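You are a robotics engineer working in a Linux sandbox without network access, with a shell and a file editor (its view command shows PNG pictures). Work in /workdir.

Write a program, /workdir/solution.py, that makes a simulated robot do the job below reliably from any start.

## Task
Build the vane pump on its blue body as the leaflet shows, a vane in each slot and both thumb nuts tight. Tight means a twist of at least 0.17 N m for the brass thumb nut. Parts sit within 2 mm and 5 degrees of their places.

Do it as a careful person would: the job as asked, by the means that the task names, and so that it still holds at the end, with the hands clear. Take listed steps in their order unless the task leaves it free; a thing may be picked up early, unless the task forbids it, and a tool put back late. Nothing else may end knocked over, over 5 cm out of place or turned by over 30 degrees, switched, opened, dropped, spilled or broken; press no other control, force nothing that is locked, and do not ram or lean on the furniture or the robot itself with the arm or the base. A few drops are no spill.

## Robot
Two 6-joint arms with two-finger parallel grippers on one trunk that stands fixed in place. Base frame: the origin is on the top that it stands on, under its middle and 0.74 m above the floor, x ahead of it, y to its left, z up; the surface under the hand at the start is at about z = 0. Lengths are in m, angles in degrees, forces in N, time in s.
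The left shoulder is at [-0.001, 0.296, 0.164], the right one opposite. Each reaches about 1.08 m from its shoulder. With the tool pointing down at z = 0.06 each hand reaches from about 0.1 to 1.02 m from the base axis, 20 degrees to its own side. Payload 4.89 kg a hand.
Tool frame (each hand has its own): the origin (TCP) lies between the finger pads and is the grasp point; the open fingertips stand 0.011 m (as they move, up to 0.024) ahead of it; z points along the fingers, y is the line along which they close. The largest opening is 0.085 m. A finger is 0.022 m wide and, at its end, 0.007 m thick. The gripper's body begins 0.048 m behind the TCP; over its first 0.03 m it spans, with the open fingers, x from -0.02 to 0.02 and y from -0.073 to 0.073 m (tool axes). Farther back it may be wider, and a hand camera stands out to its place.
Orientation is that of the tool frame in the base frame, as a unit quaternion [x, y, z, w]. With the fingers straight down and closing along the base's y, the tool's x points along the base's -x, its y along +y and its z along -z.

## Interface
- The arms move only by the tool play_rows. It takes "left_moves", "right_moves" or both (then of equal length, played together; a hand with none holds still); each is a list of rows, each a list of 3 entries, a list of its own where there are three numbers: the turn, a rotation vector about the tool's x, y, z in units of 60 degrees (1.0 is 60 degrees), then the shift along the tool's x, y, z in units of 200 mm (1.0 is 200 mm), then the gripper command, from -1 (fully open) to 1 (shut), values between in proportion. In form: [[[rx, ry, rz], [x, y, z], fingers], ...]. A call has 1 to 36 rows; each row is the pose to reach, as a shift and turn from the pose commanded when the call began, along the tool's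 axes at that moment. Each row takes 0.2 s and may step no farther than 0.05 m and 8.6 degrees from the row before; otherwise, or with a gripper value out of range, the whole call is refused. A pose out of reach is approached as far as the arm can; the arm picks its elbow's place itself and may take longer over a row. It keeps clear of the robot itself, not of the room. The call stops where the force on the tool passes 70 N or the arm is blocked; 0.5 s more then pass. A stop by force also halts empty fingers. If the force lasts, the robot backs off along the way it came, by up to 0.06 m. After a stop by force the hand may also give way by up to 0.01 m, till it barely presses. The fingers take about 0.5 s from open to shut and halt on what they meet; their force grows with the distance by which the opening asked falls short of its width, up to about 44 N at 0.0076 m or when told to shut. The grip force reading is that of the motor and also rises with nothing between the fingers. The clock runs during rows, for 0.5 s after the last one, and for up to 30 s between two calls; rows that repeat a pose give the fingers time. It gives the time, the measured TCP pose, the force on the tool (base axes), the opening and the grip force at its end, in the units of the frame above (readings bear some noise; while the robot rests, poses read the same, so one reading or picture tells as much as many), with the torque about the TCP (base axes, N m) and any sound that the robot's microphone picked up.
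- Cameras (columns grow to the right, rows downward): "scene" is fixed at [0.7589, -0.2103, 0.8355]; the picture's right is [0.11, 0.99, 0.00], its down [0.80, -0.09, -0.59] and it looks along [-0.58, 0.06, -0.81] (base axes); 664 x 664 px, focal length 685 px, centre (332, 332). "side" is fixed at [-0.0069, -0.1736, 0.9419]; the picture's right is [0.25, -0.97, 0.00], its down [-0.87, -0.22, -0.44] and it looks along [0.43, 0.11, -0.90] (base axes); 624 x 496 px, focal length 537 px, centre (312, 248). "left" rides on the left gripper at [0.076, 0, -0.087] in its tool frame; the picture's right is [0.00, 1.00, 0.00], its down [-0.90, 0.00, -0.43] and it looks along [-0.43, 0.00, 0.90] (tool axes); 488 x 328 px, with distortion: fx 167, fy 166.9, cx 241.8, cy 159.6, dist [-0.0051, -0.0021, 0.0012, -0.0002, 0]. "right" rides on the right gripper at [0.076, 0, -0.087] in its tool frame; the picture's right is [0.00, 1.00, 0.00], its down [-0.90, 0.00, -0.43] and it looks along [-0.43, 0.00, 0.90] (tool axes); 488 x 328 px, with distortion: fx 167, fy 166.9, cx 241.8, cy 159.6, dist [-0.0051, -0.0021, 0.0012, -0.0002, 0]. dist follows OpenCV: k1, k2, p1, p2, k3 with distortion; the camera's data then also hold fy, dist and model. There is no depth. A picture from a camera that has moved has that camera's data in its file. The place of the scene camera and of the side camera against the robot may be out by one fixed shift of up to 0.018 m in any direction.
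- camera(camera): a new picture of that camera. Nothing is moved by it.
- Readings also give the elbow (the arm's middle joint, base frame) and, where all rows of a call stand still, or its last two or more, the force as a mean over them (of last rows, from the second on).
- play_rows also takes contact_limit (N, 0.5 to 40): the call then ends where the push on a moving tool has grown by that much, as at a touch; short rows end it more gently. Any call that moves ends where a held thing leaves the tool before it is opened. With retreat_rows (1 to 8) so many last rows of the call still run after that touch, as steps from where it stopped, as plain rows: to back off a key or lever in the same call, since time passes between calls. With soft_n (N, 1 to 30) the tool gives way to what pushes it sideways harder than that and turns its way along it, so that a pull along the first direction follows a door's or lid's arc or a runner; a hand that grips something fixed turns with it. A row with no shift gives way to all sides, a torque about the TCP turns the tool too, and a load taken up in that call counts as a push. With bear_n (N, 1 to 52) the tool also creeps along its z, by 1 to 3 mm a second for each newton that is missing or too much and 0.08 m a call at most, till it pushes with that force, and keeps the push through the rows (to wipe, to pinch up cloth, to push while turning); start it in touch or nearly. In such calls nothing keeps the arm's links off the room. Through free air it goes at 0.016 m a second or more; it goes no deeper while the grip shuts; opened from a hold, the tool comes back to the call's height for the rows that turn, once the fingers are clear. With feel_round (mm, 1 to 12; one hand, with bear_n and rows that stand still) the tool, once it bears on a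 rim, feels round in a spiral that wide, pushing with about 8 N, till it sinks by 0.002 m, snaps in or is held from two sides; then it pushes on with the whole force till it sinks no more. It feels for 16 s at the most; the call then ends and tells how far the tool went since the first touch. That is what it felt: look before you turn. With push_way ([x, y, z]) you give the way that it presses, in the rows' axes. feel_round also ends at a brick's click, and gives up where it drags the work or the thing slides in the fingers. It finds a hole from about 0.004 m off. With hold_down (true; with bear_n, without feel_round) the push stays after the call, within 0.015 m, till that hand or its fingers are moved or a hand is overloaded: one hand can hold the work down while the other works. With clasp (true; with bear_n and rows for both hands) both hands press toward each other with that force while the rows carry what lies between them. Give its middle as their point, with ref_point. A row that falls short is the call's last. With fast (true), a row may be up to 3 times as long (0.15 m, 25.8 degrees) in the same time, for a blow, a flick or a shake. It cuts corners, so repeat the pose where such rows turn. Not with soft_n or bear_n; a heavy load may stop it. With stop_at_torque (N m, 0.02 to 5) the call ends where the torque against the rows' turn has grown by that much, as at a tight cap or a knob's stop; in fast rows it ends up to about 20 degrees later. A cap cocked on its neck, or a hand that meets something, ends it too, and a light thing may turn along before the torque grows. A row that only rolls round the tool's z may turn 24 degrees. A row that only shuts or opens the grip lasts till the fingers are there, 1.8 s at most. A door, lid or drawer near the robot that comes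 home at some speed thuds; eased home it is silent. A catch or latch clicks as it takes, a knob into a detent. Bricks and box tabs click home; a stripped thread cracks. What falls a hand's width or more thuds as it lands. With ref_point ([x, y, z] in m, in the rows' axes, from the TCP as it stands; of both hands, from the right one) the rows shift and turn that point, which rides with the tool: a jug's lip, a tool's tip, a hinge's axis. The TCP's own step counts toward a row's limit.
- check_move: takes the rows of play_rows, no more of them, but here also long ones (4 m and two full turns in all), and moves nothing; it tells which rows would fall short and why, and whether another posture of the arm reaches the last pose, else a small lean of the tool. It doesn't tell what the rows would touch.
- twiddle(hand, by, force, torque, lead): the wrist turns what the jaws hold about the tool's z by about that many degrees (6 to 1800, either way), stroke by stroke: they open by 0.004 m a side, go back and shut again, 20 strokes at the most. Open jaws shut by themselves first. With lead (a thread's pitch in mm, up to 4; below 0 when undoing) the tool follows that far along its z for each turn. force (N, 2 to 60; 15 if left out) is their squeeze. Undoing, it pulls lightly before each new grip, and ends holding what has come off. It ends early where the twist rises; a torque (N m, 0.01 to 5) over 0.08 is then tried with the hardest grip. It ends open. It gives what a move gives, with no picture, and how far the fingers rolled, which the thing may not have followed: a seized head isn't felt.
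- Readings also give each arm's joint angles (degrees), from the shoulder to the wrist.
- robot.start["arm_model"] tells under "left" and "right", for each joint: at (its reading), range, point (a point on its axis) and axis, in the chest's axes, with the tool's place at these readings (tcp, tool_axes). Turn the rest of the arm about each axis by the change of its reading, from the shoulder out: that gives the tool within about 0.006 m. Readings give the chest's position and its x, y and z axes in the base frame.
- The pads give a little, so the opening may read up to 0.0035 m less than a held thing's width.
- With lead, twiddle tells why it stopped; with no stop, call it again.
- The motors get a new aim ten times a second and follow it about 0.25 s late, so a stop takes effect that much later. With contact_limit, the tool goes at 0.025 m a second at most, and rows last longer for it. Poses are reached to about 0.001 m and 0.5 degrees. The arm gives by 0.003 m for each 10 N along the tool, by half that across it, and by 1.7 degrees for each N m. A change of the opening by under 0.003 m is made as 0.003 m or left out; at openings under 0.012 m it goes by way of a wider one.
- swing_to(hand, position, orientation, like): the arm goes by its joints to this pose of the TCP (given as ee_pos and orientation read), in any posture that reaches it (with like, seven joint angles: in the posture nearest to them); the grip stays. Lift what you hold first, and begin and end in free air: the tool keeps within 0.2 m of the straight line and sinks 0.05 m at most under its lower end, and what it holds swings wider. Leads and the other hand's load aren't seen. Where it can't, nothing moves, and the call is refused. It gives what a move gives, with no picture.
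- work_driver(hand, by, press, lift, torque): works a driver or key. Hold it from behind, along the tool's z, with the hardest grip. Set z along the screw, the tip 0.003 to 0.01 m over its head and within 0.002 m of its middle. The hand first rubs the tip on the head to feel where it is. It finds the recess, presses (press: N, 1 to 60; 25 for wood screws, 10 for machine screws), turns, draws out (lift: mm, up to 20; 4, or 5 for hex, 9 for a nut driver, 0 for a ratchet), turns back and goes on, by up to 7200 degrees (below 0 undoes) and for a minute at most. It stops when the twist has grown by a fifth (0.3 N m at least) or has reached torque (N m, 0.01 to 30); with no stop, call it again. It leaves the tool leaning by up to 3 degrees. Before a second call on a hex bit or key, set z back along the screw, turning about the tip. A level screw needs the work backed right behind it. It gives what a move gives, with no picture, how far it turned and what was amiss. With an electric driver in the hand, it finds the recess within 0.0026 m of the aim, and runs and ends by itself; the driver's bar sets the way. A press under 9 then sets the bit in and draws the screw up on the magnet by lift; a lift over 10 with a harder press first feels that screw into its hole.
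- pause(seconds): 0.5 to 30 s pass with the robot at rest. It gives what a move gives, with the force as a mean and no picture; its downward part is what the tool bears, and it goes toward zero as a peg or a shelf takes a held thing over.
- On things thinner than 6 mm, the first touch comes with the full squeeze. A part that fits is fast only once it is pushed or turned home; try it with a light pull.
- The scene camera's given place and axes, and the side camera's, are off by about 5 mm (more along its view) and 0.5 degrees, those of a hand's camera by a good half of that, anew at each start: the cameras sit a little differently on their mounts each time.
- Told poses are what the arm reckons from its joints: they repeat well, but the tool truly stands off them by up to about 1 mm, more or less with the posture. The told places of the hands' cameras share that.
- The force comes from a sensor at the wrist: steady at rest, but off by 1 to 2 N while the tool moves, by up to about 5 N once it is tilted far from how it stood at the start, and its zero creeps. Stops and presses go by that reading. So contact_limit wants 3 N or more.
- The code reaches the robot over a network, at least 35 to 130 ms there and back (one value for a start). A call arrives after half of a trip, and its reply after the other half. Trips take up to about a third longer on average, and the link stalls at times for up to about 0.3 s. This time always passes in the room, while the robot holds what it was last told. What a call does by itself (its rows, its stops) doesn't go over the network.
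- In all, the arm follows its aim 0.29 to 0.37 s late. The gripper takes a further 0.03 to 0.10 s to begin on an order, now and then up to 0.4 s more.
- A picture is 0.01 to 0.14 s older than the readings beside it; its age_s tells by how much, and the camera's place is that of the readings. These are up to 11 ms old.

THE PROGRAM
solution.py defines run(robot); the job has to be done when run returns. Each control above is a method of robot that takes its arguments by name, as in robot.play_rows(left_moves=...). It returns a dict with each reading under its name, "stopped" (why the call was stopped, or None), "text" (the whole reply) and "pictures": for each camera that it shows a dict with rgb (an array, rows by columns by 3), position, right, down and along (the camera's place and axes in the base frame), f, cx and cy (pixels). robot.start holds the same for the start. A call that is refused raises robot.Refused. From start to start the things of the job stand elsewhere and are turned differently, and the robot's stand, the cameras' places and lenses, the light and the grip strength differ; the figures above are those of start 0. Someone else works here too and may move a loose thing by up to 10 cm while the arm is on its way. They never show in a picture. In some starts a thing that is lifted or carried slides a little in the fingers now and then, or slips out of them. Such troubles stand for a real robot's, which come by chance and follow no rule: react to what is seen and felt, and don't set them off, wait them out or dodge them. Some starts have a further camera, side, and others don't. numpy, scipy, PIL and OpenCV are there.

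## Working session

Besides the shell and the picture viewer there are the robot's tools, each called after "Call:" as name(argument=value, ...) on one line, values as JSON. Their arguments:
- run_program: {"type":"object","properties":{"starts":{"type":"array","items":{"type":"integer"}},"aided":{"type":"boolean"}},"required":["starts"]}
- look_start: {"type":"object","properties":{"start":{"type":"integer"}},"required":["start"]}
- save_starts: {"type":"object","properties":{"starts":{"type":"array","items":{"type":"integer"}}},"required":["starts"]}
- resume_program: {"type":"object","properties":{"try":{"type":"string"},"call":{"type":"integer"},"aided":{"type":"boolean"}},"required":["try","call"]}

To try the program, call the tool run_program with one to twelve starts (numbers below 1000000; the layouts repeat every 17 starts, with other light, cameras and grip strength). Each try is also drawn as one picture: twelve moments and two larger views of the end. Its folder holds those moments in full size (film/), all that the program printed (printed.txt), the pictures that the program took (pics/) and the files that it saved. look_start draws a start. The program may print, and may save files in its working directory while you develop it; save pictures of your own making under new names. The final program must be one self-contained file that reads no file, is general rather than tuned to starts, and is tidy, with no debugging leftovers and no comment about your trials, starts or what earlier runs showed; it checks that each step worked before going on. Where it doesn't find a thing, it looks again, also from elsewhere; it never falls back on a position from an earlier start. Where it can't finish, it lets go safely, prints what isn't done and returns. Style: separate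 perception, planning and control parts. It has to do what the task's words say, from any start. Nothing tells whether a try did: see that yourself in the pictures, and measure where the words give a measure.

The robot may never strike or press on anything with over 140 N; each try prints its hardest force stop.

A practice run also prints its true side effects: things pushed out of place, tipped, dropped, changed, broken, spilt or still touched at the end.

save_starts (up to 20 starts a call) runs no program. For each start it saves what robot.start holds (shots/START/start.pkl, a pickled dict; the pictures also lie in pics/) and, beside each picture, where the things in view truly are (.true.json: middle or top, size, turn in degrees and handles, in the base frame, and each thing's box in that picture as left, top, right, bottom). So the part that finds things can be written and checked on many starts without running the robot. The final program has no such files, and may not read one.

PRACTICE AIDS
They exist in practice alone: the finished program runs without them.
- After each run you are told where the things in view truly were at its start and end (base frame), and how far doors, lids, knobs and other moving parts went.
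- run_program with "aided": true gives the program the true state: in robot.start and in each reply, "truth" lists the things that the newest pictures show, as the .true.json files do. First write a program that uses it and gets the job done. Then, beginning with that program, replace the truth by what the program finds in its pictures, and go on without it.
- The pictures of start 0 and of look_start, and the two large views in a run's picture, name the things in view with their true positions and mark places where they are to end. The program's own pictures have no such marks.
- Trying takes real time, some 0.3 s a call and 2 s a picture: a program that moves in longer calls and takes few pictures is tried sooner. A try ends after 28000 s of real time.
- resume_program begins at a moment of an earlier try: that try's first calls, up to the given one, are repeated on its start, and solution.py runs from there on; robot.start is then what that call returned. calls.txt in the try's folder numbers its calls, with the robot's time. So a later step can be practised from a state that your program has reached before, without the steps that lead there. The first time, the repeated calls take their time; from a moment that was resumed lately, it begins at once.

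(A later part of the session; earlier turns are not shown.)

```bash
cd /workdir/dev && cat p4_planning.py
```

```text
# ====================================================================================== PLANNING

CLEAR_HEIGHT = 116.0
LOOK_HEIGHT, TRAVEL_HEIGHT, SURVEY_HEIGHT = 140.0, 150.0, 200.0
FRONT_LIMIT = 400.0
ALL_ROUND = tuple(range(0, 360, 30))
UPRIGHT, ON_SIDE, ON_FACE, UPSIDE_DOWN = ORIGIN, pose(pitch=90), pose(roll=90), pose(pitch=180)


@dataclass(frozen=True, eq=False)
class Kind:
    """How a sort of part is gripped and seated.

    The fingertips come down to grip_height, at one of the grip_yaws; room is what the open fingers add to the width,
    and drop how far above its seat it may be let go. It looks the same after a turn by symmetry (0 if round).
    For a part that has fallen: the attitudes in which it comes to rest, each with such a turn, and the holds
    (heights, width and yaws, none if round) at which the pads can meet it.
    """
    name: str
    solid: Solid
    width: float
    grip_height: float
    symmetry: int
    spread: tuple
    attitudes: tuple
    holds: tuple
    grip_yaws: tuple = ALL_ROUND
    two_ended: bool = False
    room: float = 16.0
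    drop: int = 0

    @property
    def thin(self):
        return self.width < 15

    def grasp(self, yaw, lean):
        """The tool's pose in the part's frame."""
        return pose(z=self.grip_height, yaw=yaw, pitch=lean) @ pose(z=fingertips(self.width)) @ DOWN

    def opening(self, width):
        return min(width + self.room, FULL_OPENING)

    def righted(self, place):
        """The same pose, told with the upper end up where the ends are alike."""
        return self.solid.flipped(place) if self.two_ended and tilt_of(place) > 90 else place


RING_YAWS = (155, 335, 72.5, 252.5, 145, 325, 165, 345)
DOWELS = Kind("dowel", DOWEL, 7.8, 34.0, 0, ROUND, ((UPRIGHT, 0), (ON_SIDE, 180)),
              (((24, 32, 16, 40, 8), 7.8, ()),), two_ended=True)
SHAFTS = Kind("shaft", SHAFT, 12.0, 76.0, 60, GUIDED, ((UPRIGHT, 60), (UPSIDE_DOWN, 60), (ON_SIDE, 360)),
              (((44,), 16.5, ()), ((74, 86), 12.0, ()), ((14,), 13.2, ())))
RINGS = Kind("cam ring", RING, 80.0, 12.0, 360, FLAT, ((UPRIGHT, 360),), (((20,), 80.0, RING_YAWS),), RING_YAWS)
ROTORS = Kind("rotor", ROTOR, 53.4, 18.0, 60, FLAT, ((UPRIGHT, 60), (ON_SIDE, 180)),
              (((20, 6), 53.4, ()),), ALL_ROUND[1::2], two_ended=True, drop=16)
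VANES = Kind("vane", VANE, 4.9, 16.0, 180, GUIDED, ((UPRIGHT, 180), (ON_FACE, 180), (ON_SIDE, 180)),
             (((19, 7, 22, 4, 13), 4.9, (0, 180)), ((19, 7, 22, 4, 13), 14.8, (90, 270))), (0, 180),
             two_ended=True, room=12.0, drop=19)
COVERS = Kind("cover", COVER, 27.5, 13.0, 360, FLAT, ((UPRIGHT, 360),), (((21,), 27.5, ()),), room=20.0)
NUTS = Kind("thumb nut", NUT, 21.4, 9.0, 0, ROUND, ((UPRIGHT, 0), (UPSIDE_DOWN, 0), (ON_SIDE, 360)),
            (((17, 12), 21.4, ()),))
HOLDER_SLOTS = {DOWELS: HOLDER_DOWELS, SHAFTS: [HOLDER_SHAFT], VANES: HOLDER_VANES}


@dataclass(frozen=True, eq=False)
class Step:
    """One part to fit, in the body's frame: its seat, the height at which its foot first meets the pump,
    the height from which on it is guided, and the spot on its top that tells whether it is home."""
    name: str
    kind: Kind
    seat: np.ndarray
    entry: float
    guided: float
    spot: tuple


def leaflet_steps():
    steps = [Step(f"dowel {n + 1}", DOWELS, pose(*hole, DOWEL_FOOT), BODY_TOP, BODY_TOP - 1.4, (0, 0, 48))
             for n, hole in enumerate(DOWEL_HOLES)]
    steps += [Step("shaft", SHAFTS, pose(z=SHAFT_FOOT), BODY_TOP, BODY_TOP - 15, (0, 0, 96)),
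              Step("cam ring", RINGS, pose(z=BODY_TOP), STUD_TOP, BODY_TOP + 4, (*polar(35, 252), 26)),
              Step("rotor", ROTORS, pose(z=BODY_TOP), SHAFT_FOOT + 96, RING_TOP - 6, (*polar(28, 90), 26))]
    steps += [Step(f"vane {n + 1}", VANES, pose(*polar(VANE_CIRCLE, 60 * n), BODY_TOP, 60 * n), RING_TOP, RING_TOP - 5,
                   (7, 0, 26)) for n in range(6)]
    steps += [Step("cover", COVERS, pose(z=RING_TOP), SHAFT_FOOT + 96, RING_TOP + 3, (*polar(30, 252), 9))]
    steps += [Step(f"thumb nut {n + 1}", NUTS, pose(*stud, COVER_TOP), STUD_TOP, STUD_TOP - 1.5, (0, 0, 21))
              for n, stud in enumerate(STUDS)]
    return steps


@dataclass
class Plan:
    """How a hand moves a part: the tool's pose in the part's frame, the width between the pads,
    the part's pose at the end, and the height above that at which the hand lets go."""
    hand: Hand
    kind: Kind
    grasp: np.ndarray
    width: float
    goal: np.ndarray
    drop: float = 0.0

    @property
    def opening(self):
        return self.kind.opening(self.width)

    @property
    def held(self):
        """The part's pose while the hand holds it."""
        return self.hand.tool @ inverse(self.grasp)

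    @property
    def carrying_height(self):
        """The tool's height at which the part passes over everything, however the hand is turned on the way."""
        points = transform(inverse(self.grasp), self.kind.solid.points)
        below = np.linalg.norm(points, axis=1).max() if lean_of(self.grasp) > 18 else points[:, 2].max()
        return max(TRAVEL_HEIGHT, CLEAR_HEIGHT + below)


def clearance(tool, opening, obstacles):
    """About how far the gripper stays from the bench and from these (solid, pose) pairs."""
    corners, hulls = gripper_shape(round(opening))
    corners = transform(tool, corners)
    gap = corners[:, 2].min()
    for solid, place in obstacles:
        if gap > 0 and apart(place, tool) < solid.radius + 200:
            points = transform(inverse(tool) @ place, solid.points)
            gap = min(gap, solid.distance(transform(inverse(place), corners)).min(),
                      *((points @ planes[:, :3].T + planes[:, 3]).max(1).min() for planes in hulls))
    return float(gap)


def awkwardness(hand, tool):
    """Lower for an easy wrist, and for a hand that keeps back from what stands at the bench's far side."""
    front = transform(tool, gripper_shape(40)[0])[:, 0].max()
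    return abs(hand.twist(tool)) / 60 + max(0.0, front - FRONT_LIMIT) / 15


def cheapest_first(options):
    return [option for _, option in sorted(options, key=lambda pair: pair[0])]


# ---- from the bench to the seat

def grasps(hand, kind, place, obstacles, leans):
    """The grasps of a standing part that touch nothing known, the easiest first."""
    options, opening = [], kind.opening(kind.width)
    for yaw, lean in itertools.product(kind.grip_yaws, leans):
        grasp = kind.grasp(yaw, lean)
        if hand.may_reach(place @ grasp) and clearance(place @ grasp, opening, [(kind.solid, place)]) > 1.5:
            gap = clearance(place @ grasp, opening, obstacles)
            if gap > 1.5:
                options.append((awkwardness(hand, place @ grasp) + max(0.0, 7 - gap) + abs(lean), grasp))
    return cheapest_first(options)


def seatings(hand, kind, seat, grasp, obstacles):
    """A plan for each turn of the seat at which the hand has room to let go."""
    goals = [seat @ pose(yaw=yaw) for yaw in range(0, 360, kind.symmetry or 30)]
    for goal in sorted(goals, key=lambda goal: awkwardness(hand, goal @ grasp)):
        for drop in range((kind.drop + 1) * hand.may_reach(goal @ grasp)):
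            tool = shifted(goal, z=drop) @ grasp
            if min(clearance(tool, opening, obstacles) for opening in (kind.width, kind.opening(kind.width))) > 1.5:
                yield Plan(hand, kind, grasp, kind.width, goal, drop)
                break


def fittings(hand, kind, place, seat, obstacles, leans):
    for grasp in grasps(hand, kind, place, obstacles, leans)[:16]:
        yield from itertools.islice(seatings(hand, kind, seat, grasp, obstacles), 3)


def within_reach(plan, place):
    """Whether the arm can take the part at this pose and bring it to the plan's goal."""
    first, last = shifted(place, z=-2) @ plan.grasp, shifted(plan.goal, z=plan.drop) @ plan.grasp
    over_first, over_last = (at_height(tool, plan.carrying_height) for tool in (first, last))
    return plan.hand.reaches(over_first, first, over_first, over_last, last)


def centred(kind, grasp):
    """The grasp once the shut fingers have brought a standing part to their middle and in line with their pads."""
    grip = pose(z=kind.grip_height, yaw=180 * round(tool_yaw(grasp) / 180) if kind is VANES else tool_yaw(grasp))
    tool = inverse(grip) @ grasp
    return grip @ pose(tool[0, 3], 0, tool[2, 3], pitch=np.degrees(np.arctan2(-tool[0, 2], -tool[2, 2]))) @ DOWN


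def plan_touch(hand, spot, obstacles):
    """The tool's pose with the shut fingertips on this spot, or None."""
    options = []
    for yaw, lean in itertools.product(range(0, 360, 15), (0, 8, 16)):
        tool = pose(*spot, yaw, lean) @ pose(z=fingertips(0)) @ DOWN
        if hand.may_reach(tool):
            gap = clearance(shifted(tool, z=5 + lean / 4), 0, obstacles)
            if gap > 1.5:
                options.append((awkwardness(hand, tool) + max(0.0, 4 - gap) + lean, tool))
    return next((tool for tool in cheapest_first(options)[:40] if hand.reaches(at_height(tool, TRAVEL_HEIGHT), tool)), None)


# ---- from wherever a part lies to a free spot

PAD_POSTURES = ((0, 0), (0, 8), (0, -8), (20, 11), (-20, -11), (-35, -11), (35, 11), (55, 11))
PAD_DEPTHS = (8.0, 5.0, 3.3, 1.9)


def holds_at(kind, place):
    """Where the pads can meet a part in this attitude: frames in the part's own with y from pad to pad, and widths."""
    up = place[2, :3]
    level = np.degrees(np.arctan2(up[1], up[0]))
    round_yaws = ALL_ROUND if abs(up[2]) > 0.94 else (level, level + 180)
    holds = [(pose(z=z, yaw=yaw), width) for heights, width, yaws in kind.holds for z in heights
             for yaw in yaws or round_yaws]
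    if kind.solid.height < 50:
        yaw = 90 * round(level / 90) if kind is VANES else level
        holds += [(pose(*kind.solid.middle, yaw, roll=roll), kind.solid.height) for roll in (90, -90)]
    return [(hold, width) for hold, width in holds if abs(up @ hold[:3, 1]) < 0.45]


def pinches(hand, kind, place, obstacles):
    """The grasps of a part in any attitude that touch nothing known, as hold, width and grasp, the surest first.

    A leaning hand takes the part with the lowest corner of its pads, so that it can turn it on the way.
    """
    options = []
    for (hold, width), (lean, across) in itertools.product(holds_at(kind, place), PAD_POSTURES):
        down = -(place @ hold)[2, :3]
        upright = hold @ pose(pitch=np.degrees(np.arctan2(down[0], down[2])))
        for depth in PAD_DEPTHS:
            grasp = upright @ pose(z=depth, pitch=lean) @ pose(across, 0, -fingertips(width))
            tool, opening = place @ grasp, kind.opening(width)
            if not hand.may_reach(tool):
                break
            if clearance(tool, opening, [(kind.solid, place)] + obstacles) > 0.4:
                cramped = max(0.0, 3.4 - clearance(shifted(tool, z=3), opening, obstacles))
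                off_middle = length(place_of(hold) - kind.solid.middle)
                cost = awkwardness(hand, tool) / 2 + 2 * cramped + off_middle / 10 + 8 / depth + abs(across) / 10
                options.append((cost, (hold, width, grasp)))
                break
    return cheapest_first(options)


def free_spots(hands, body, solid, near, obstacles):
    """Spots on the bench round the pump with room for a part, the roomiest and nearest to a place first."""
    options = []
    for x, y in itertools.product(range(160, 401, 40), range(-240, 241, 40)):
        spot = np.array([x, body[1, 3] + y])
        room = min(other.distance(transform(inverse(at), [[*spot, 3]]))[0] for other, at in obstacles)
        reaching = sum(290 < length(spot - hand.base) < 860 for hand in hands)
        extent = max(solid.radius, solid.height / 2)
        if reaching and room > extent + 22 and x + extent < LEAFLET_FOOT - 25:
            options.append((apart(spot, near) - 3 * min(room, 90) - 150 * reaching, spot))
    return cheapest_first(options)


def can_be_stood_up(hand, kind, place, obstacles):
    """Whether the hand has room to lean toward the upper end of a part that lies at this pose."""
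    bearing = np.degrees(np.arctan2(place[1, 2], place[0, 2]))
    tools = (pose(*transform(place, kind.solid.middle)[:2], 10, bearing + 180 * end, 55) @ pose(z=24) @ DOWN
             for end in range(1 + kind.two_ended))
    return any(hand.may_reach(tool) and clearance(shifted(tool, z=10), 35, obstacles) > 6 for tool in tools)


def settings_down(hand, kind, hold, width, grasp, tilt, spots, obstacles):
    """Plans that set a held part on one of the spots, with its axis this far from upright."""
    turns = [pose(pitch=pitch) @ inverse(at_height(hold, 0)) for pitch in (0, 90, 180, 270)]
    spare = 3.0 if tilt == 0 else -3.0
    for turn in turns:
        rest = kind.solid.resting(turn)
        if (abs(tilt_of(kind.righted(rest)) - tilt) < 1 and lean_of(rest @ grasp) < 58
                and clearance(shifted(rest, z=-spare) @ grasp, width, []) > 0):
            for spot in spots:
                goals = [pose(*spot, 0, yaw) @ rest for yaw in ALL_ROUND]
                goals = cheapest_first((awkwardness(hand, goal @ grasp), goal) for goal in goals
                                       if hand.may_reach(goal @ grasp))
                clear = (goal for goal in goals if (tilt != 90 or can_be_stood_up(hand, kind, goal, obstacles))
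                         and clearance(shifted(goal, z=10) @ grasp, kind.opening(width), obstacles) > 6)
                yield from (Plan(hand, kind, grasp, width, goal) for goal in itertools.islice(clear, 2))


def relocations(hand, kind, grips, tilt, spots, obstacles):
    for hold, width, grasp in grips:
        yield from itertools.islice(settings_down(hand, kind, hold, width, grasp, tilt, spots, obstacles), 4)


# ---- where to look from

def viewpoints(hand, spot, height, yaws, obstacles):
    """The poses within reach from which the hand's camera sees this spot on the bench, the easiest first."""
    options = [(awkwardness(hand, tool) + abs(ahead - 50) / 20, tool) for yaw in yaws for ahead in (50, -10, 110)
               for tool in [tool_pose(*(spot + polar(ahead, yaw)), height, yaw)] if hand.may_reach(tool)]
    return (tool for tool in cheapest_first(options)[:8]
            if (height >= LOOK_HEIGHT or has_room_to_look(tool, obstacles)) and hand.reaches(tool))


def has_room_to_look(tool, obstacles):
    front = transform(tool, gripper_shape(FULL_OPENING)[0])[:, 0].max()
    return front < LEAFLET_FOOT and clearance(tool, FULL_OPENING, obstacles) > 12


def calibration_poses(hand, spot):
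    """Poses round a spot with the wrist turned three ways, which show where the camera sits on the tool."""
    for twist, ahead in ((-110, 0), (-110, 60), (0, 60), (0, 0), (110, 0), (110, 60)):
        yaw = hand.heading(tool_pose(*spot, 0, 0)) + twist
        away = spot + polar(ahead, yaw) - hand.base
        tool = tool_pose(*(hand.base + away * max(1.0, 260 / length(away))), LOOK_HEIGHT, yaw)
        if hand.reaches(tool):
            yield tool


def search_spots(trail, body):
    """Spots to look at for a lost part: along its trail, then all over the work area from there outward."""
    grid = [np.array([x, body[1, 3] + y]) for x in (150, 290, 430) for y in range(-450, 451, 150)]
    spots = []
    for spot in trail + sorted(grid, key=lambda spot: min(apart(spot, near) for near in trail)):
        if all(apart(spot, earlier) > 85 for earlier in spots):
            spots.append(spot)
    return spots
```

```bash
cd /workdir/dev && sed -n 1,330p p5_job.py
```

```text
# ====================================================================================== THE JOB

THREAD_PITCH, NUT_TORQUE, NUT_TRIED, NUT_TIGHT = 1.25, 0.25, 0.215, 0.19
ATTEMPTS, HOME_WITHIN = 24, 1.6
SURE, UNSURE = 0.55, 0.28


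class Hopeless(Exception):
    """The job can't be carried on."""


@dataclass(eq=False)
class Part:
    """A loose part. place is None while it is lost or carried, and slot is its pose in the holder while it stands there.

    For the search: the spots where it has lately been, the best of the unsure sightings, and where tries have failed.
    """
    kind: Kind
    slot: np.ndarray = None
    place: np.ndarray = None
    last_place: np.ndarray = None
    trail: list = field(default_factory=list)
    hunch: Fit = None
    failed_at: list = field(default_factory=list)
    mishaps: int = 0

    @property
    def standing(self):
        return self.place is not None and tilt_of(self.place) < 3

    def lose(self):
        if self.place is not None:
            self.trail.insert(0, transform(self.place, self.kind.solid.middle)[:2])
            self.last_place, self.place, self.slot, self.hunch = self.place, None, None, None

    def trust_hunch(self, bar):
        if self.place is None and self.hunch and self.hunch.score > bar:
            self.place = self.kind.righted(self.hunch.pose)
            dev("   => ", show(self.place), round(self.hunch.score, 2), true_note(self.kind, self.place))  # DEV

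    def doubt(self, place):
        """What speaks against a pose: the tries that have already failed there."""
        middle = transform(place, self.kind.solid.middle)
        return 0.08 * sum(apart(middle, spot) < 15 for spot in self.failed_at)


class Bench:
    """The hands, and what is known of where things are. Each hand has its own pose of the body."""

    def __init__(self, robot):
        self.hands = [Hand(robot, "left"), Hand(robot, "right")]
        self.hand = self.hands[0]
        self.bodies = {}
        self.holder = None
        self.parts = [Part(kind, slot) for kind, slots in HOLDER_SLOTS.items() for slot in slots]
        self.parts += [Part(kind) for kind in (ROTORS, COVERS, RINGS, NUTS, NUTS)]
        self.fitted = {}

    @property
    def body(self):
        return self.bodies[self.hand]

    def use(self, hand):
        for other in self.hands:
            if other is not hand:
                other.park()
        hand.unpark()
        self.hand = hand

    def ready_hands(self):
        """The calibrated hands, the one at work first."""
        return sorted(self.bodies, key=lambda hand: hand is not self.hand)

    def pump(self):
        return [(BODY, ORIGIN)] + [(step.kind.solid, place) for step, place in self.fitted.items()]

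    def kit(self):
        return [(HOLDER, ORIGIN)] + [(part.kind.solid, part.slot) for part in self.parts if part.slot is not None]

    def things(self, *but):
        """All that is known to be on the bench, as (solid, pose) pairs."""
        things = [(solid, self.body @ place) for solid, place in self.pump()]
        things += [(part.kind.solid, part.place) for part in self.parts if part not in but and part.place is not None]
        return things + ([] if self.holder is None or HOLDER in but else [(HOLDER, self.holder)])

    def beside_kit(self):
        return self.things(HOLDER, *(part for part in self.parts if part.slot is not None))

    def set_holder(self, place):
        self.holder = place
        for part in self.parts:
            if part.slot is not None:
                part.place = None if place is None else place @ part.slot

    def empty_slots(self, kind):
        return [slot for slot in HOLDER_SLOTS.get(kind, [])
                if self.holder is not None and not any(part.slot is slot for part in self.parts)]

    def surfaces(self, spot, half):
        """The level surfaces within a square on which a part may come to rest, as centre, half width and height."""
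        tops = [PLATE_TOP, BODY_TOP] + [{RINGS: RING_TOP, COVERS: COVER_TOP}[step.kind] for step in self.fitted
                                        if step.kind in (RINGS, COVERS)]
        raised = [(self.body, 70, top) for top in tops] + [(self.holder, 85, HOLDER_TOP)] * (self.holder is not None)
        return [(spot, half, 0.0)] + [(spot, half, top) if half < size else (spot_of(frame), size, top)
                                      for frame, size, top in raised if apart(frame, spot) < half + size]

    def in_work_area(self, place):
        return (place[0, 3] > MAST_RADIUS and apart(place, self.body) < 600
                and all(apart(place, base) > 100 for base in [ORIGIN] + [hand.base for hand in self.hands]))

    def next_part(self, kind):
        """The part of this kind to go on with: one on the pump, else the easiest to take."""
        def order(part):
            on_pump = part.place is not None and apart(part.place, self.body) < 60
            return part.mishaps // 4, not on_pump, part.place is None, not part.standing, part.slot is not None

        return min((part for part in self.parts if part.kind is kind), key=order)


class Scout:
    """Finds things with the hands' cameras and keeps the bench up to date."""

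    def __init__(self, bench):
        self.bench = bench

    def look_over(self, spot, heights, yaws, obstacles=()):
        """A picture of a spot, in a list, from the first of these heights at which the hand has room; else none."""
        hand = self.bench.hand
        tool = next((tool for height in heights for tool in viewpoints(hand, spot, height, yaws, obstacles)), None)
        if tool is None:
            return []
        hand.set_opening(FULL_OPENING)
        hand.travel(at_height(tool, max(tool[2, 3], LOOK_HEIGHT)), TRAVEL_HEIGHT)
        if tool[2, 3] < LOOK_HEIGHT and hand.feel(tool, limit=6):
            hand.rise(15)
        return [hand.look()]

    def look_round(self, spot, heights=(LOOK_HEIGHT,), obstacles=()):
        """Pictures of a spot from three sides."""
        hand = self.bench.hand
        yaws = hand.heading(tool_pose(*spot, 0, 0)) + np.array([0, -25, 25])
        twists = (110, 0, -110) if hand.twist(hand.aim) > 0 else (-110, 0, 110)
        views = [view for twist in twists for view in self.look_over(spot, heights, yaws + twist, obstacles)]
        hand.rise_to(LOOK_HEIGHT)
        return views

    def calibrate(self, guess):
        """Fits the body and the camera's mount together; returns whether the pictures bear them out."""
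        hand, views = self.bench.hand, []
        for tool in calibration_poses(hand, spot_of(guess)):
            hand.move(tool) if views else hand.travel(tool, TRAVEL_HEIGHT)
            views.append(hand.look())
        if len(views) < 4:
            return False
        pieces = [(BODY, ORIGIN)]
        guess = search_poses(pieces, views[2:3], place_of(guess), 30, yaw_of(guess) + np.arange(-4, 5, 2), 1)[0][1]
        fit = fit_pose(pieces, guess, views, reaches=(5, 4, 3) + WIDE, calibrate=True)
        hand.mount.calibrated = True
        fit = fit_pose(pieces, fit.pose, views, reaches=NARROW, calibrate=True)
        dev("calibrated", hand.side, len(views), show(fit.pose), round(fit.score, 2), hand.mount.error.round(4))  # DEV
        if fit.score < 0.45:
            hand.mount.reset()
            return False
        self.bench.bodies[hand] = fit.pose
        return True

    def find_body(self):
        """Sweeps the bench till the body is found; returns the pictures round it."""
        bench = self.bench
        for x, hand in itertools.product((290, 220), bench.hands):
            bench.use(hand)
            views = [view for y in range(850, -451, -130)
                     for view in self.look_over(np.array([x, y * hand.outward]), (SURVEY_HEIGHT,), (-90, 90))]
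            if any(self.calibrate(fit.pose) for fit in find_poses([(BODY, ORIGIN)], views, 360)[:2] if fit.score > 0.25):
                return [view for view in views if abs(view.middle[1] - bench.body[1, 3]) < 500]
        raise Hopeless("the pump's body wasn't found")

    def survey(self):
        bench = self.bench
        for hand in sorted(bench.hands, key=lambda hand: -hand.tool[1, 3] * hand.outward):
            hand.park()
        views = self.find_body()
        self.find_holder(views)
        for part in bench.parts:
            if part.slot is None:
                self.pick_out(part, views)
        first, guess = bench.hand, bench.body
        for hand in bench.hands:
            if hand is not first and hand.may_reach(hand.upright(*place_of(guess))):
                bench.use(hand)
                if not self.calibrate(guess):
                    bench.use(first)

    def find_holder(self, views):
        bench = self.bench
        bench.set_holder(None)
        fits = find_poses(bench.kit(), views, 360, FLAT, bench.things())
        dev("kit", [(show(fit.pose), round(fit.score, 2)) for fit in fits[:2]])  # DEV
        if fits and fits[0].score > 0.33:
            bench.set_holder(fits[0].pose)

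    def pick_out(self, part, views):
        kind, bench = part.kind, self.bench
        fits = find_poses([(kind.solid, ORIGIN)], views, kind.symmetry, kind.spread, bench.things(), 8)
        fits = [fit for fit in fits if apart(fit.pose, bench.body) < 520]
        dev("found", kind.name, [(place_of(f.pose)[:2].round(), round(f.score, 2)) for f in fits[:3]])  # DEV
        if fits and fits[0].score > (0.6 if kind is NUTS else 0.42):
            part.place = fits[0].pose

    def locate(self, part, views):
        """Corrects the pose of a standing part from pictures taken on the way down to it."""
        bench, kind = self.bench, part.kind
        if part.slot is not None:
            fit = fit_pose(bench.kit(), bench.holder, views[-1:], FLAT, bench.beside_kit())
        else:
            fit = fit_pose([(kind.solid, ORIGIN)], part.place, views, kind.spread, bench.things(part))
        dev("  located", views[-1].index, show(fit.pose), round(fit.score, 2), round(fit.seen), true_note(kind, fit.pose @ (ORIGIN if part.slot is None else part.slot)))  # DEV
        if fit.score < (0.25 if kind.thin and part.slot is None else 0.35):
            raise Trouble(f"the {kind.name} isn't at its place")
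        if part.slot is not None:
            bench.set_holder(fit.pose)
        else:
            part.place = fit.pose

    def confirm(self, part, place, views):
        """How well the pictures bear out a part about at this pose."""
        solid, others = part.kind.solid, self.bench.things(part)
        spread = part.kind.spread if tilt_of(place) < 3 else FLAT
        return evidence(solid, fit_part(solid, place, views, spread, others, NARROW).pose, views, others)

    def take_stock(self, spot):
        """Looks round a spot, gives up the poses that no longer hold and finds the lost parts there."""
        bench, views = self.bench, []
        for hand in bench.ready_hands():
            if len(views) < 2 and 140 < length(spot - hand.base) < 930:
                bench.use(hand)
                views = self.look_round(spot)
        dev("  stock", spot.round(), [view.index for view in views])  # DEV
        if len(views) < 2:
            return
        if bench.holder is None:
            self.find_holder(views)
        elif apart(bench.holder, spot) < 170:
            fit = fit_pose(bench.kit(), bench.holder, views, FLAT, bench.beside_kit())
            dev("  holder", show(fit.pose), round(fit.score, 2))  # DEV
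            bench.set_holder(fit.pose) if fit.score > 0.35 else self.find_holder(views)
        for part in bench.parts:
            if part.place is not None and apart(part.place, spot) < 110:
                fit = self.confirm(part, part.place, views)
                dev("   check", part.kind.name, spot_of(part.place).round(), round(fit.score, 2), round(fit.seen))  # DEV
                if fit.score < 0.14 and fit.seen > 30:
                    part.lose()
        for part in bench.parts:
            if part.place is None and part.slot is None:
                self.find_in_place(part, views) or self.find_fallen(part, views, spot)

    def find_in_place(self, part, views):
        """Whether a lost part stands in the holder or where it last stood."""
        bench = self.bench
        for slot in bench.empty_slots(part.kind):
            fit = self.confirm(part, bench.holder @ slot, views)
            dev("   slot", part.kind.name, spot_of(fit.pose).round(), round(fit.score, 2), round(fit.seen))  # DEV
            if fit.score - part.doubt(fit.pose) / 2 > 0.24 and apart(fit.pose, bench.holder @ slot) < 2:
                part.place, part.slot = bench.holder @ slot, slot
                return True
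        if part.last_place is not None and tilt_of(part.last_place) < 3:
            fit = self.confirm(part, part.last_place, views)
            dev("   last", part.kind.name, spot_of(fit.pose).round(), round(fit.score, 2), round(fit.seen))  # DEV
            if fit.score - part.doubt(fit.pose) > 0.6:
                part.place = fit.pose
        return part.place is not None

    def find_fallen(self, part, views, spot):
        """Picks out the likeliest poses of a part that may lie anyhow, and makes sure from close by."""
        bench, kind = self.bench, part.kind
        others, tried = bench.things(), []

        def candidates(pictures, centre, half):
            areas = bench.surfaces(centre, half)
            fits = resting_fits(kind.solid, kind.attitudes, pictures, areas, others, bench.in_work_area)
            fits = [Fit(fit.pose, fit.score - part.doubt(fit.pose), fit.seen) for fit in fits]
            dev("   fits", kind.name, [v.index for v in pictures], [(transform(f.pose, kind.solid.middle).round().astype(int).tolist(), round(tilt_of(f.pose)), round(f.score, 2), round(f.seen)) for f in fits[:4]], true_all(kind))  # DEV
            return sorted(fits, key=lambda fit: -fit.score)

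        best = part.hunch or Fit(None, UNSURE, 0.0)
        for fit in candidates(views, spot, 160):
            middle = transform(fit.pose, kind.solid.middle)[:2]
            if fit.score > max(UNSURE, best.score - 0.1) and len(tried) < 3 and all(apart(middle, t) > 30 for t in tried):
                tried.append(middle)
                close = self.look_round(middle, (45, 70, 100, LOOK_HEIGHT), others + [(kind.solid, fit.pose)])
                best = max([best] + (candidates(close, middle, 35) if len(close) > 1 else [fit]), key=lambda f: f.score)
        if best.pose is not None:
            part.hunch = best
            part.trust_hunch(SURE)

    def search(self, part):
        """Looks from spot to spot for a lost part, and makes do with a less sure sighting the longer that takes."""
        bench = self.bench
        for _ in range(2):
            for count, spot in enumerate(search_spots(part.trail or [spot_of(bench.body)], bench.body), 1):
                self.take_stock(spot)
                part.trust_hunch(SURE - 0.03 * count)
                if part.place is not None:
                    return
            part.failed_at.clear()
        raise Hopeless(f"a {part.kind.name} wasn't found")


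class Fitter:
    """Moves the parts: takes them, seats them, stands up what has fallen and checks each step."""

    def __init__(self, bench, scout):
        self.bench, self.scout = bench, scout
        self.part = self.plan = None

    @property
    def hand(self):
        return self.bench.hand

    def holds(self):
        return self.plan is not None and -3.6 < self.hand.opening - self.plan.width < 2.0

    def first_possible(self, part, plans_of):
        """The first of the plans for either hand that the arm can carry out, or None."""
        for hand in self.bench.ready_hands():
            for plan in itertools.islice(plans_of(hand), 60):
                self.bench.use(hand)
                if within_reach(plan, part.place):
```

```bash
cd /workdir/dev && sed -n 331,640p p5_job.py; cat e8.py; cat v.sh; cat data.py; cat dz.py
```

```text
                    dev("  plan", hand.side, "grasp", show(plan.grasp @ DOWN), "w", plan.width, "goal", show(plan.goal), "drop", plan.drop, "leans", round(lean_of(part.place @ plan.grasp)), round(lean_of(plan.goal @ plan.grasp)))  # DEV
                    return plan
        return None

    # ---- taking and letting go

    def grip(self, part, plan):
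        hand, kind = self.hand, part.kind
        self.part = part
        hand.set_opening(plan.opening)
        hand.travel(at_height(part.place @ plan.grasp, LOOK_HEIGHT + 4), TRAVEL_HEIGHT)
        if part.standing:
            views = [hand.look()]
            self.scout.locate(part, views)
            close = shifted(part.place @ plan.grasp, z=kind.solid.height - kind.grip_height + 8)
            if close[2, 3] < LOOK_HEIGHT - 14:
                if hand.feel(close, limit=7):
                    raise Trouble(f"something is in the way above the {kind.name}")
                self.scout.locate(part, views + [hand.look()])
        tool = hand.unturned(part.place @ plan.grasp, np.array([0, 0, fingertips(plan.width)]))
        over = at_height(tool, min(tool[2, 3] + 25, hand.aim[2, 3] - 4))
        if hand.feel(at_height(tool, hand.aim[2, 3] - 4), over, tool, limit=6):
            say(hand, f"touched {place_of(hand.tool) - place_of(tool)}")  # DEV
            if hand.tool[2, 3] > tool[2, 3] + 2:
                raise Trouble(f"the fingers met something beside the {kind.name}")
            hand.rise(1.0)
        self.plan = plan
        hand.set_opening(0)
        say(hand, "shut")  # DEV
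        if not self.holds():
            raise Trouble(f"the {kind.name} isn't between the fingers")

    def lift(self, part, plan):
        hand = self.hand
        part.trail.clear()
        part.lose()
        if hand.feel(shifted(hand.aim, z=16), limit=14):
            raise Trouble(f"the {part.kind.name} is stuck")
        hand.rise_to(plan.carrying_height)

    def recheck_grasp(self, plan, spread):
        """Looks at how a part sits in the fingers. Of a thin one they leave too little in sight."""
        kind = plan.kind
        if not self.holds():
            raise Trouble(f"the {kind.name} has slipped out")
        if not kind.thin:
            view = self.hand.look()
            grip = pose(z=kind.grip_height, yaw=tool_yaw(plan.grasp))
            spread = spread[:5] + (spread[5] * bool(kind.symmetry),)
            fit = fit_pose([(kind.solid, inverse(grip))], plan.held @ grip, [view], spread, self.bench.things(self.part))
            dev("  in hand", view.index, show(inverse(plan.held @ grip) @ fit.pose), round(fit.score, 2), round(fit.seen), true_note(kind, plan.held))  # DEV
            if fit.score > 0.35:
                plan.grasp = grip @ inverse(fit.pose) @ view.tool
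        else:  # DEV
            self.hand.look()  # DEV
            dev("  in hand", self.hand.view.index, true_note(kind, plan.held))  # DEV

    def let_go(self):
        hand, plan, self.plan = self.hand, self.plan, None
        if plan:
            hand.set_opening(plan.opening)
            say(hand, "opened")  # DEV
        hand.rise_to(max(LOOK_HEIGHT + 4, hand.aim[2, 3] + 28 * bool(plan)), step=15)

    def set_down(self, goal, margin=14.0):
        """Lowers the held part by feel, from this margin above its goal, and lets go."""
        hand, plan = self.hand, self.plan
        tool = goal @ plan.grasp
        if apart(tool, hand.aim) > 10 or abs(lean_of(tool) - lean_of(hand.aim)) > 5:
            hand.travel(shifted(tool, z=margin + 30), plan.carrying_height + margin - 14)
        hand.feel(at_height(tool, min(hand.aim[2, 3], tool[2, 3] + 4)), limit=4) or hand.push(shifted(tool, z=-4), 3)
        say(hand, f"set down {show(inverse(goal) @ plan.held)}")  # DEV
        if not self.holds():
            raise Trouble(f"the {plan.kind.name} has slipped out")
        self.part.place = plan.kind.righted(goal)
        self.let_go()

    def relocate(self, part, clear_way=True):
        """Brings a part to a free spot, upright if one grasp allows that. What is in its way is moved first."""
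        bench, kind = self.bench, part.kind
        things = bench.things(part)
        spots = free_spots(bench.bodies, bench.body, kind.solid, part.place, things)[:8]
        for obstacles in (things, bench.things(*bench.parts))[:1 + clear_way]:
            grips = {hand: pinches(hand, kind, part.place, obstacles) for hand in bench.bodies}
            dev("  pinches", {hand.side: len(g) for hand, g in grips.items()}, "spots", len(spots))  # DEV
            for tilt in (0,) if part.standing else (0, 90, 180):
                plan = self.first_possible(part, lambda hand: relocations(hand, kind, grips[hand], tilt, spots, things))
                if plan is None:
                    continue
                for other in bench.parts:
                    if other is not part and other.place is not None and clearance(
                            part.place @ plan.grasp, plan.opening, [(other.kind.solid, other.place)]) <= 0.4:
                        return self.relocate(other, clear_way=False)
                self.grip(part, plan)
                self.lift(part, plan)
                self.set_down(plan.goal)
                return self.scout.take_stock(transform(plan.goal, kind.solid.middle)[:2])
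        raise Trouble(f"the {kind.name} is out of reach")

    def free_hand(self):
        """Sets down what the hand still holds, where it was taken or on a free spot, and lifts the hand clear."""
        bench, hand, part, plan = self.bench, self.hand, self.part, self.plan
        if plan and part.place is None:
            hand.settle()
            part.trail = list(np.linspace(spot_of(plan.held), part.trail[-1], 9))
            if self.holds() and apart(plan.held, part.last_place) > 10:
                hand.rise_to(plan.carrying_height + 20)
                things = bench.things()
                spots = free_spots(bench.bodies, bench.body, plan.kind.solid, hand.aim, things)[:8]
                hold = pose(yaw=tool_yaw(plan.grasp))
                plans = (other for tilt in (0, 90, 180)
                         for other in settings_down(hand, plan.kind, hold, plan.width, plan.grasp, tilt, spots, things))
                goal = next((other.goal for other in plans if hand.reaches(other.goal @ plan.grasp)), part.last_place)
                self.set_down(goal, 34)
            elif self.holds():
                self.set_down(part.last_place)
        self.let_go()

    # ---- seating

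    def plan_fitting(self, step, part):
        bench = self.bench
        for leans in ((0,), (-8, 8, -16, 16)) if part.standing else ():
            plan = self.first_possible(part, lambda hand: fittings(
                hand, part.kind, part.place, bench.bodies[hand] @ step.seat, bench.things(part), leans))
            if plan:
                return plan
        return None

    def insert(self, step, plan):
        """Brings the held part over its seat and lowers it till the pump guides it."""
        hand, kind, bottom = self.hand, step.kind, plan.goal[2, 3]

        def tool(height, turn=0.0):
            return hand.unturned(at_height(plan.goal @ pose(yaw=turn), height) @ plan.grasp, place_of(inverse(plan.grasp)))

        def guided():
            return plan.held[2, 3] <= step.guided

        above = tool(CLEAR_HEIGHT - 5)
        hand.move(at_height(above, hand.aim[2, 3]), above)
        for turn in (0, 15, -15, 30, 8, -8, 22, -22) if kind is ROTORS else (0, 0):
            hand.feel(tool(step.entry + 7, turn), limit=6)
            self.recheck_grasp(plan, (3, 0.3, 3, 0.5, 4, 3))
            touched = hand.feel(tool(step.entry + 2, turn), limit=6)
            dev("  before entry", touched, show(inverse(plan.goal) @ plan.held))  # DEV
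            if kind is DOWELS:
                hand.push(tool(step.entry - 4), 5)
            elif not touched:
                hand.feel(tool(step.entry + 1, turn), tool(bottom + (plan.drop or -2), turn), limit=6, step=3)
            say(hand, f"inserted foot {show(inverse(plan.goal) @ plan.held)}")  # DEV
            if not guided():
                hand.bear(10, soft_n=1)
                say(hand, f"borne foot {show(inverse(plan.goal) @ plan.held)}")  # DEV
            if not guided():
                hand.bear(12, feel_round=3)
                say(hand, f"felt round foot {show(inverse(plan.goal) @ plan.held)}")  # DEV
            if guided() and self.holds():
                if kind is DOWELS:
                    hand.push(tool(bottom + 3), 28)
                if turn:
                    hand.feel(tool(bottom + plan.drop), limit=10)
                return
            hand.rise(step.entry + 7 - plan.held[2, 3], step=6)
        raise Trouble(f"the {kind.name} doesn't go in")

    def tighten(self):
        """Runs a nut down, then tries it with the hardest grip and reads the twist."""
        hand = self.hand
        for _ in range(7):
            if hand.screw(1800, THREAD_PITCH, NUT_TORQUE):
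                say(hand, "screwed")  # DEV
                hand.settle()
                rest, twist = hand.moment[2], 0.0
                hand.set_opening(0)
                for _ in range(10):
                    hand.play([hand.aim @ pose(yaw=1.5)] * 5)
                    twist = max(twist, hand.moment[2] - rest)
                    say(hand, f"tried {hand.moment[2] - rest:.2f}")  # DEV
                    if twist > NUT_TRIED:
                        break
                if twist > NUT_TIGHT:
                    return
        raise Trouble("the thumb nut doesn't get tight")

    def press_home(self, step, part):
        """Sets the shut fingertips on a part and presses; it is home if they come down to the height of its top."""
        bench = self.bench
        for hand in bench.ready_hands():
            bench.use(hand)
            tool = plan_touch(hand, transform(bench.body @ step.seat, step.spot), bench.things())
            if tool is None:
                continue
            hand.set_opening(0)
            hand.travel(at_height(tool, LOOK_HEIGHT + 4), LOOK_HEIGHT + 4)
            tool = hand.unturned(tool, np.array([0, 0, fingertips(0)]))
            hand.feel(shifted(tool, z=15 if step.kind is DOWELS else 4), limit=5)
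            for force in (50, 60) if step.kind is DOWELS else (8, 20):
                proud = hand.push(shifted(tool, z=-4), force) - 4
                say(hand, f"pressed, proud {proud:.2f}")  # DEV
                if proud < HOME_WITHIN:
                    break
            hand.rise_to(LOOK_HEIGHT + 4)
            if not -2.8 < proud < HOME_WITHIN:
                part.place = shifted(part.place, z=proud)
                raise Trouble(f"the top of the {step.name} is felt {proud:+.1f} mm from its height")
            return
        raise Trouble(f"the {step.name} can't be reached to press it home")

    def inspect(self, step, part):
        """Makes sure by eye that a part is in its seat."""
        self.hand.set_opening(FULL_OPENING)
        spread = tuple(min(s, limit) for s, limit in zip(step.kind.spread, (0.5, 0.5, 0, 0, 0, 3)))
        fit = fit_pose([(step.kind.solid, ORIGIN)], part.place, [self.hand.look()], spread, self.bench.things(part), NARROW)
        dev("  inspected", self.hand.view.index, show(inverse(part.place) @ fit.pose), round(fit.score, 2), round(fit.seen), true_note(step.kind, part.place))  # DEV
        if not step.kind.thin and fit.score < 0.35:
            raise Trouble(f"the {step.name} isn't seen in its seat")

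    def advance(self, step, part):
        """Does the next thing that a part needs; returns whether it is then fitted."""
        bench, kind = self.bench, part.kind
        self.part = part
        if part.place is None:
            self.scout.search(part)
        plan = self.plan_fitting(step, part)
        if plan is None:
            self.relocate(part)
            return False
        self.grip(part, plan)
        if kind is SHAFTS and self.hand.opening > SHAFTS.width + 0.7:
            self.let_go()
            part.place, part.slot = SHAFT.flipped(part.place), None
            return False
        if not (kind is NUTS and apart(part.place, plan.goal) < 3):
            plan.grasp = centred(kind, inverse(part.place) @ self.hand.tool)
            self.recheck_grasp(plan, (1, 0.3, 0, 0, 0, 2))
            self.lift(part, plan)
            self.insert(step, plan)
        part.place = plan.goal
        seated = inverse(bench.body) @ plan.goal
        if kind is NUTS:
            self.tighten()
        self.let_go()
        self.press_home(step, part)
        self.inspect(step, part)
        bench.parts.remove(part)
        bench.fitted[step] = seated
        return True

    def recover(self):
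        """After a mishap: frees the hand and looks at how things lie round the part."""
        part = self.part
        part.mishaps += 1
        if part.place is not None:
            part.failed_at.append(transform(part.place, part.kind.solid.middle))
        self.free_hand()
        part.lose()
        self.scout.take_stock(part.trail[0] if part.trail else spot_of(self.hand.tool))

    def fit(self, step):
        upset = False
        for _ in range(ATTEMPTS):
            dev("==", step.name, "recover" * upset)  # DEV
            try:
                if upset:
                    self.recover()
                    upset = False
                if self.advance(step, self.bench.next_part(step.kind)):
                    return
            except Trouble as trouble:
                print(f"{step.name}: {trouble}.")
                say(self.hand, f"TROUBLE {trouble}")  # DEV
                upset = True
        raise Hopeless(f"the {step.name} couldn't be fitted")

    def withdraw(self):
        """Leaves the hand empty and well above the work."""
        for _ in range(3):
            try:
                self.free_hand()
                return self.hand.rise_to(260)
            except Trouble as trouble:
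                print(f"Withdrawing: {trouble}.")


def run(robot):
    robot = _Spy(robot)  # DEV
    bench = Bench(robot)
    scout, steps = Scout(bench), leaflet_steps()
    fitter = Fitter(bench, scout)
    try:
        scout.survey()
        for step in steps:
            fitter.fit(step)
        print("The pump is built and both thumb nuts are tight.")
    except (Hopeless, Trouble) as reason:
        print(f"Stopped: {reason}. Not done: {', '.join(step.name for step in steps if step not in bench.fitted)}.")
    except Exception:  # DEV
        print(traceback.format_exc())  # DEV
    finally:
        save_log()  # DEV
        fitter.withdraw()


_insert = Fitter.insert
DROPS = {}
def _dropping_insert(self, step, plan):
    hand = self.hand
    rng = DROPS.setdefault("rng", np.random.default_rng(int(abs(self.bench.body[0, 3] * 1000 + self.bench.body[1, 3] * 77))))
    todo = DROPS.setdefault("todo", ["dowel 1", "shaft", "vane 1", "vane 4", "thumb nut 1", ["cam ring", "rotor", "cover"][rng.integers(3)]])
    if step.name in todo:
        todo.remove(step.name)
        away = place_of(plan.goal) - place_of(plan.held)
        share = rng.uniform(0.15, 1.0) * max(0.2, 1 - (95 + step.kind.solid.radius) / length(away[:2]))
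        poses = hand.between(hand.aim, shifted(hand.aim, away[0] * share, away[1] * share) @ pose(pitch=rng.uniform(-15, 15) * (step.kind.width < 25)), 25, 7)
        rows = hand.rows(poses)
        for row in rows[hand.side + "_moves"][-2:]: row[2] = -0.3 if step.kind.thin else -1
        hand.note(hand.robot.play_rows(**rows)); hand.follow(poses[-1])
        hand.asked_opening = 50
        hand.set_opening(FULL_OPENING)
        hand.set_opening(0)
        dev("DROPPED", step.name, round(share, 2))
        raise Trouble("injected drop")
    return _insert(self, step, plan)
Fitter.insert = _dropping_insert
#!/bin/bash
# usage: v.sh run [from-pattern] [to-pattern]
cat /workdir/runs/$1/dev.txt | grep -v "^\[{" | grep -v "  push " | sed 's/: p=.* F=/ F=/; s/array//g; s/np.float64//g; s/ M=\[[^]]*\]//; s/  */ /g; s/\[ /[/g; s/ \]/]/g' | cut -c1-${W:-170} | if [ -n "$2" ]; then sed -n "/$2/,/${3:-zzzz}/p"; else cat; fi
import sys, pickle, glob, cv2, numpy as np
sys.path.insert(0, '/workdir/dev')
def load(run):
    L = pickle.load(open(f'/workdir/runs/{run}/log.pkl', 'rb'))
    for e in L:
        if e['pic']['rgb'].ndim < 3: e['pic']['rgb'] = cv2.imdecode(e['pic']['rgb'], 1)
    return L
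SURVEY = {0: '018_start0', **{s: f'019_start{s}' for s in range(1, 9)}, **{s: f'020_start{s}' for s in range(9, 17)}}
from data import *
import lib
from lib import *
def mk(e):
    m=Mount(); m.error=e['mount'].copy(); m.calibrated=True
    return View(e['pic'],m,e['opening'])
def crop(e,xyz,half=30,z=3):
    v=mk(e); u=v.project(np.array([xyz],float))[0]
    im=cv2.copyMakeBorder(e['pic']['rgb'],200,200,200,200,0)
    x,y=np.clip(np.round(u),-100,550).astype(int)+200
    c=im[y-half:y+half,x-half:x+half]
    if c.shape[:2]!=(2*half,2*half): c=np.zeros((2*half,2*half,3),np.uint8)
    return cv2.resize(c,None,fx=z,fy=z,interpolation=cv2.INTER_CUBIC)
if __name__=='__main__':
    cases=[('029_start12',55,(197,-78,18)),('029_start12',49,(179,-29,3)),('029_start14',66,(350,-198,7)),('029_start2',58,(248,-22,18)),('029_start5',46,(200,-1,7)),('029_start5',58,(248,15,12)),('029_start9',34,(337,-28,11)),('029_start9',58,(213,-66,10)),('029_start9',46,(186,-227,27)),('029_start2',34,(504,110,11)),('029_start15',75,(238,-194,38)),('029_start5',28,(279,28,51))]
    Ls={}
    rows=[]
    for r,i,p in cases:
        L=Ls.setdefault(r,load(r))
        rows.append(np.hstack([crop(L[i+k],p,33,3) for k in range(3)]))
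    cv2.imwrite('/tmp/a.png',np.vstack([np.hstack(rows[i:i+2]) for i in range(0,12,2)])[...,::-1])
```

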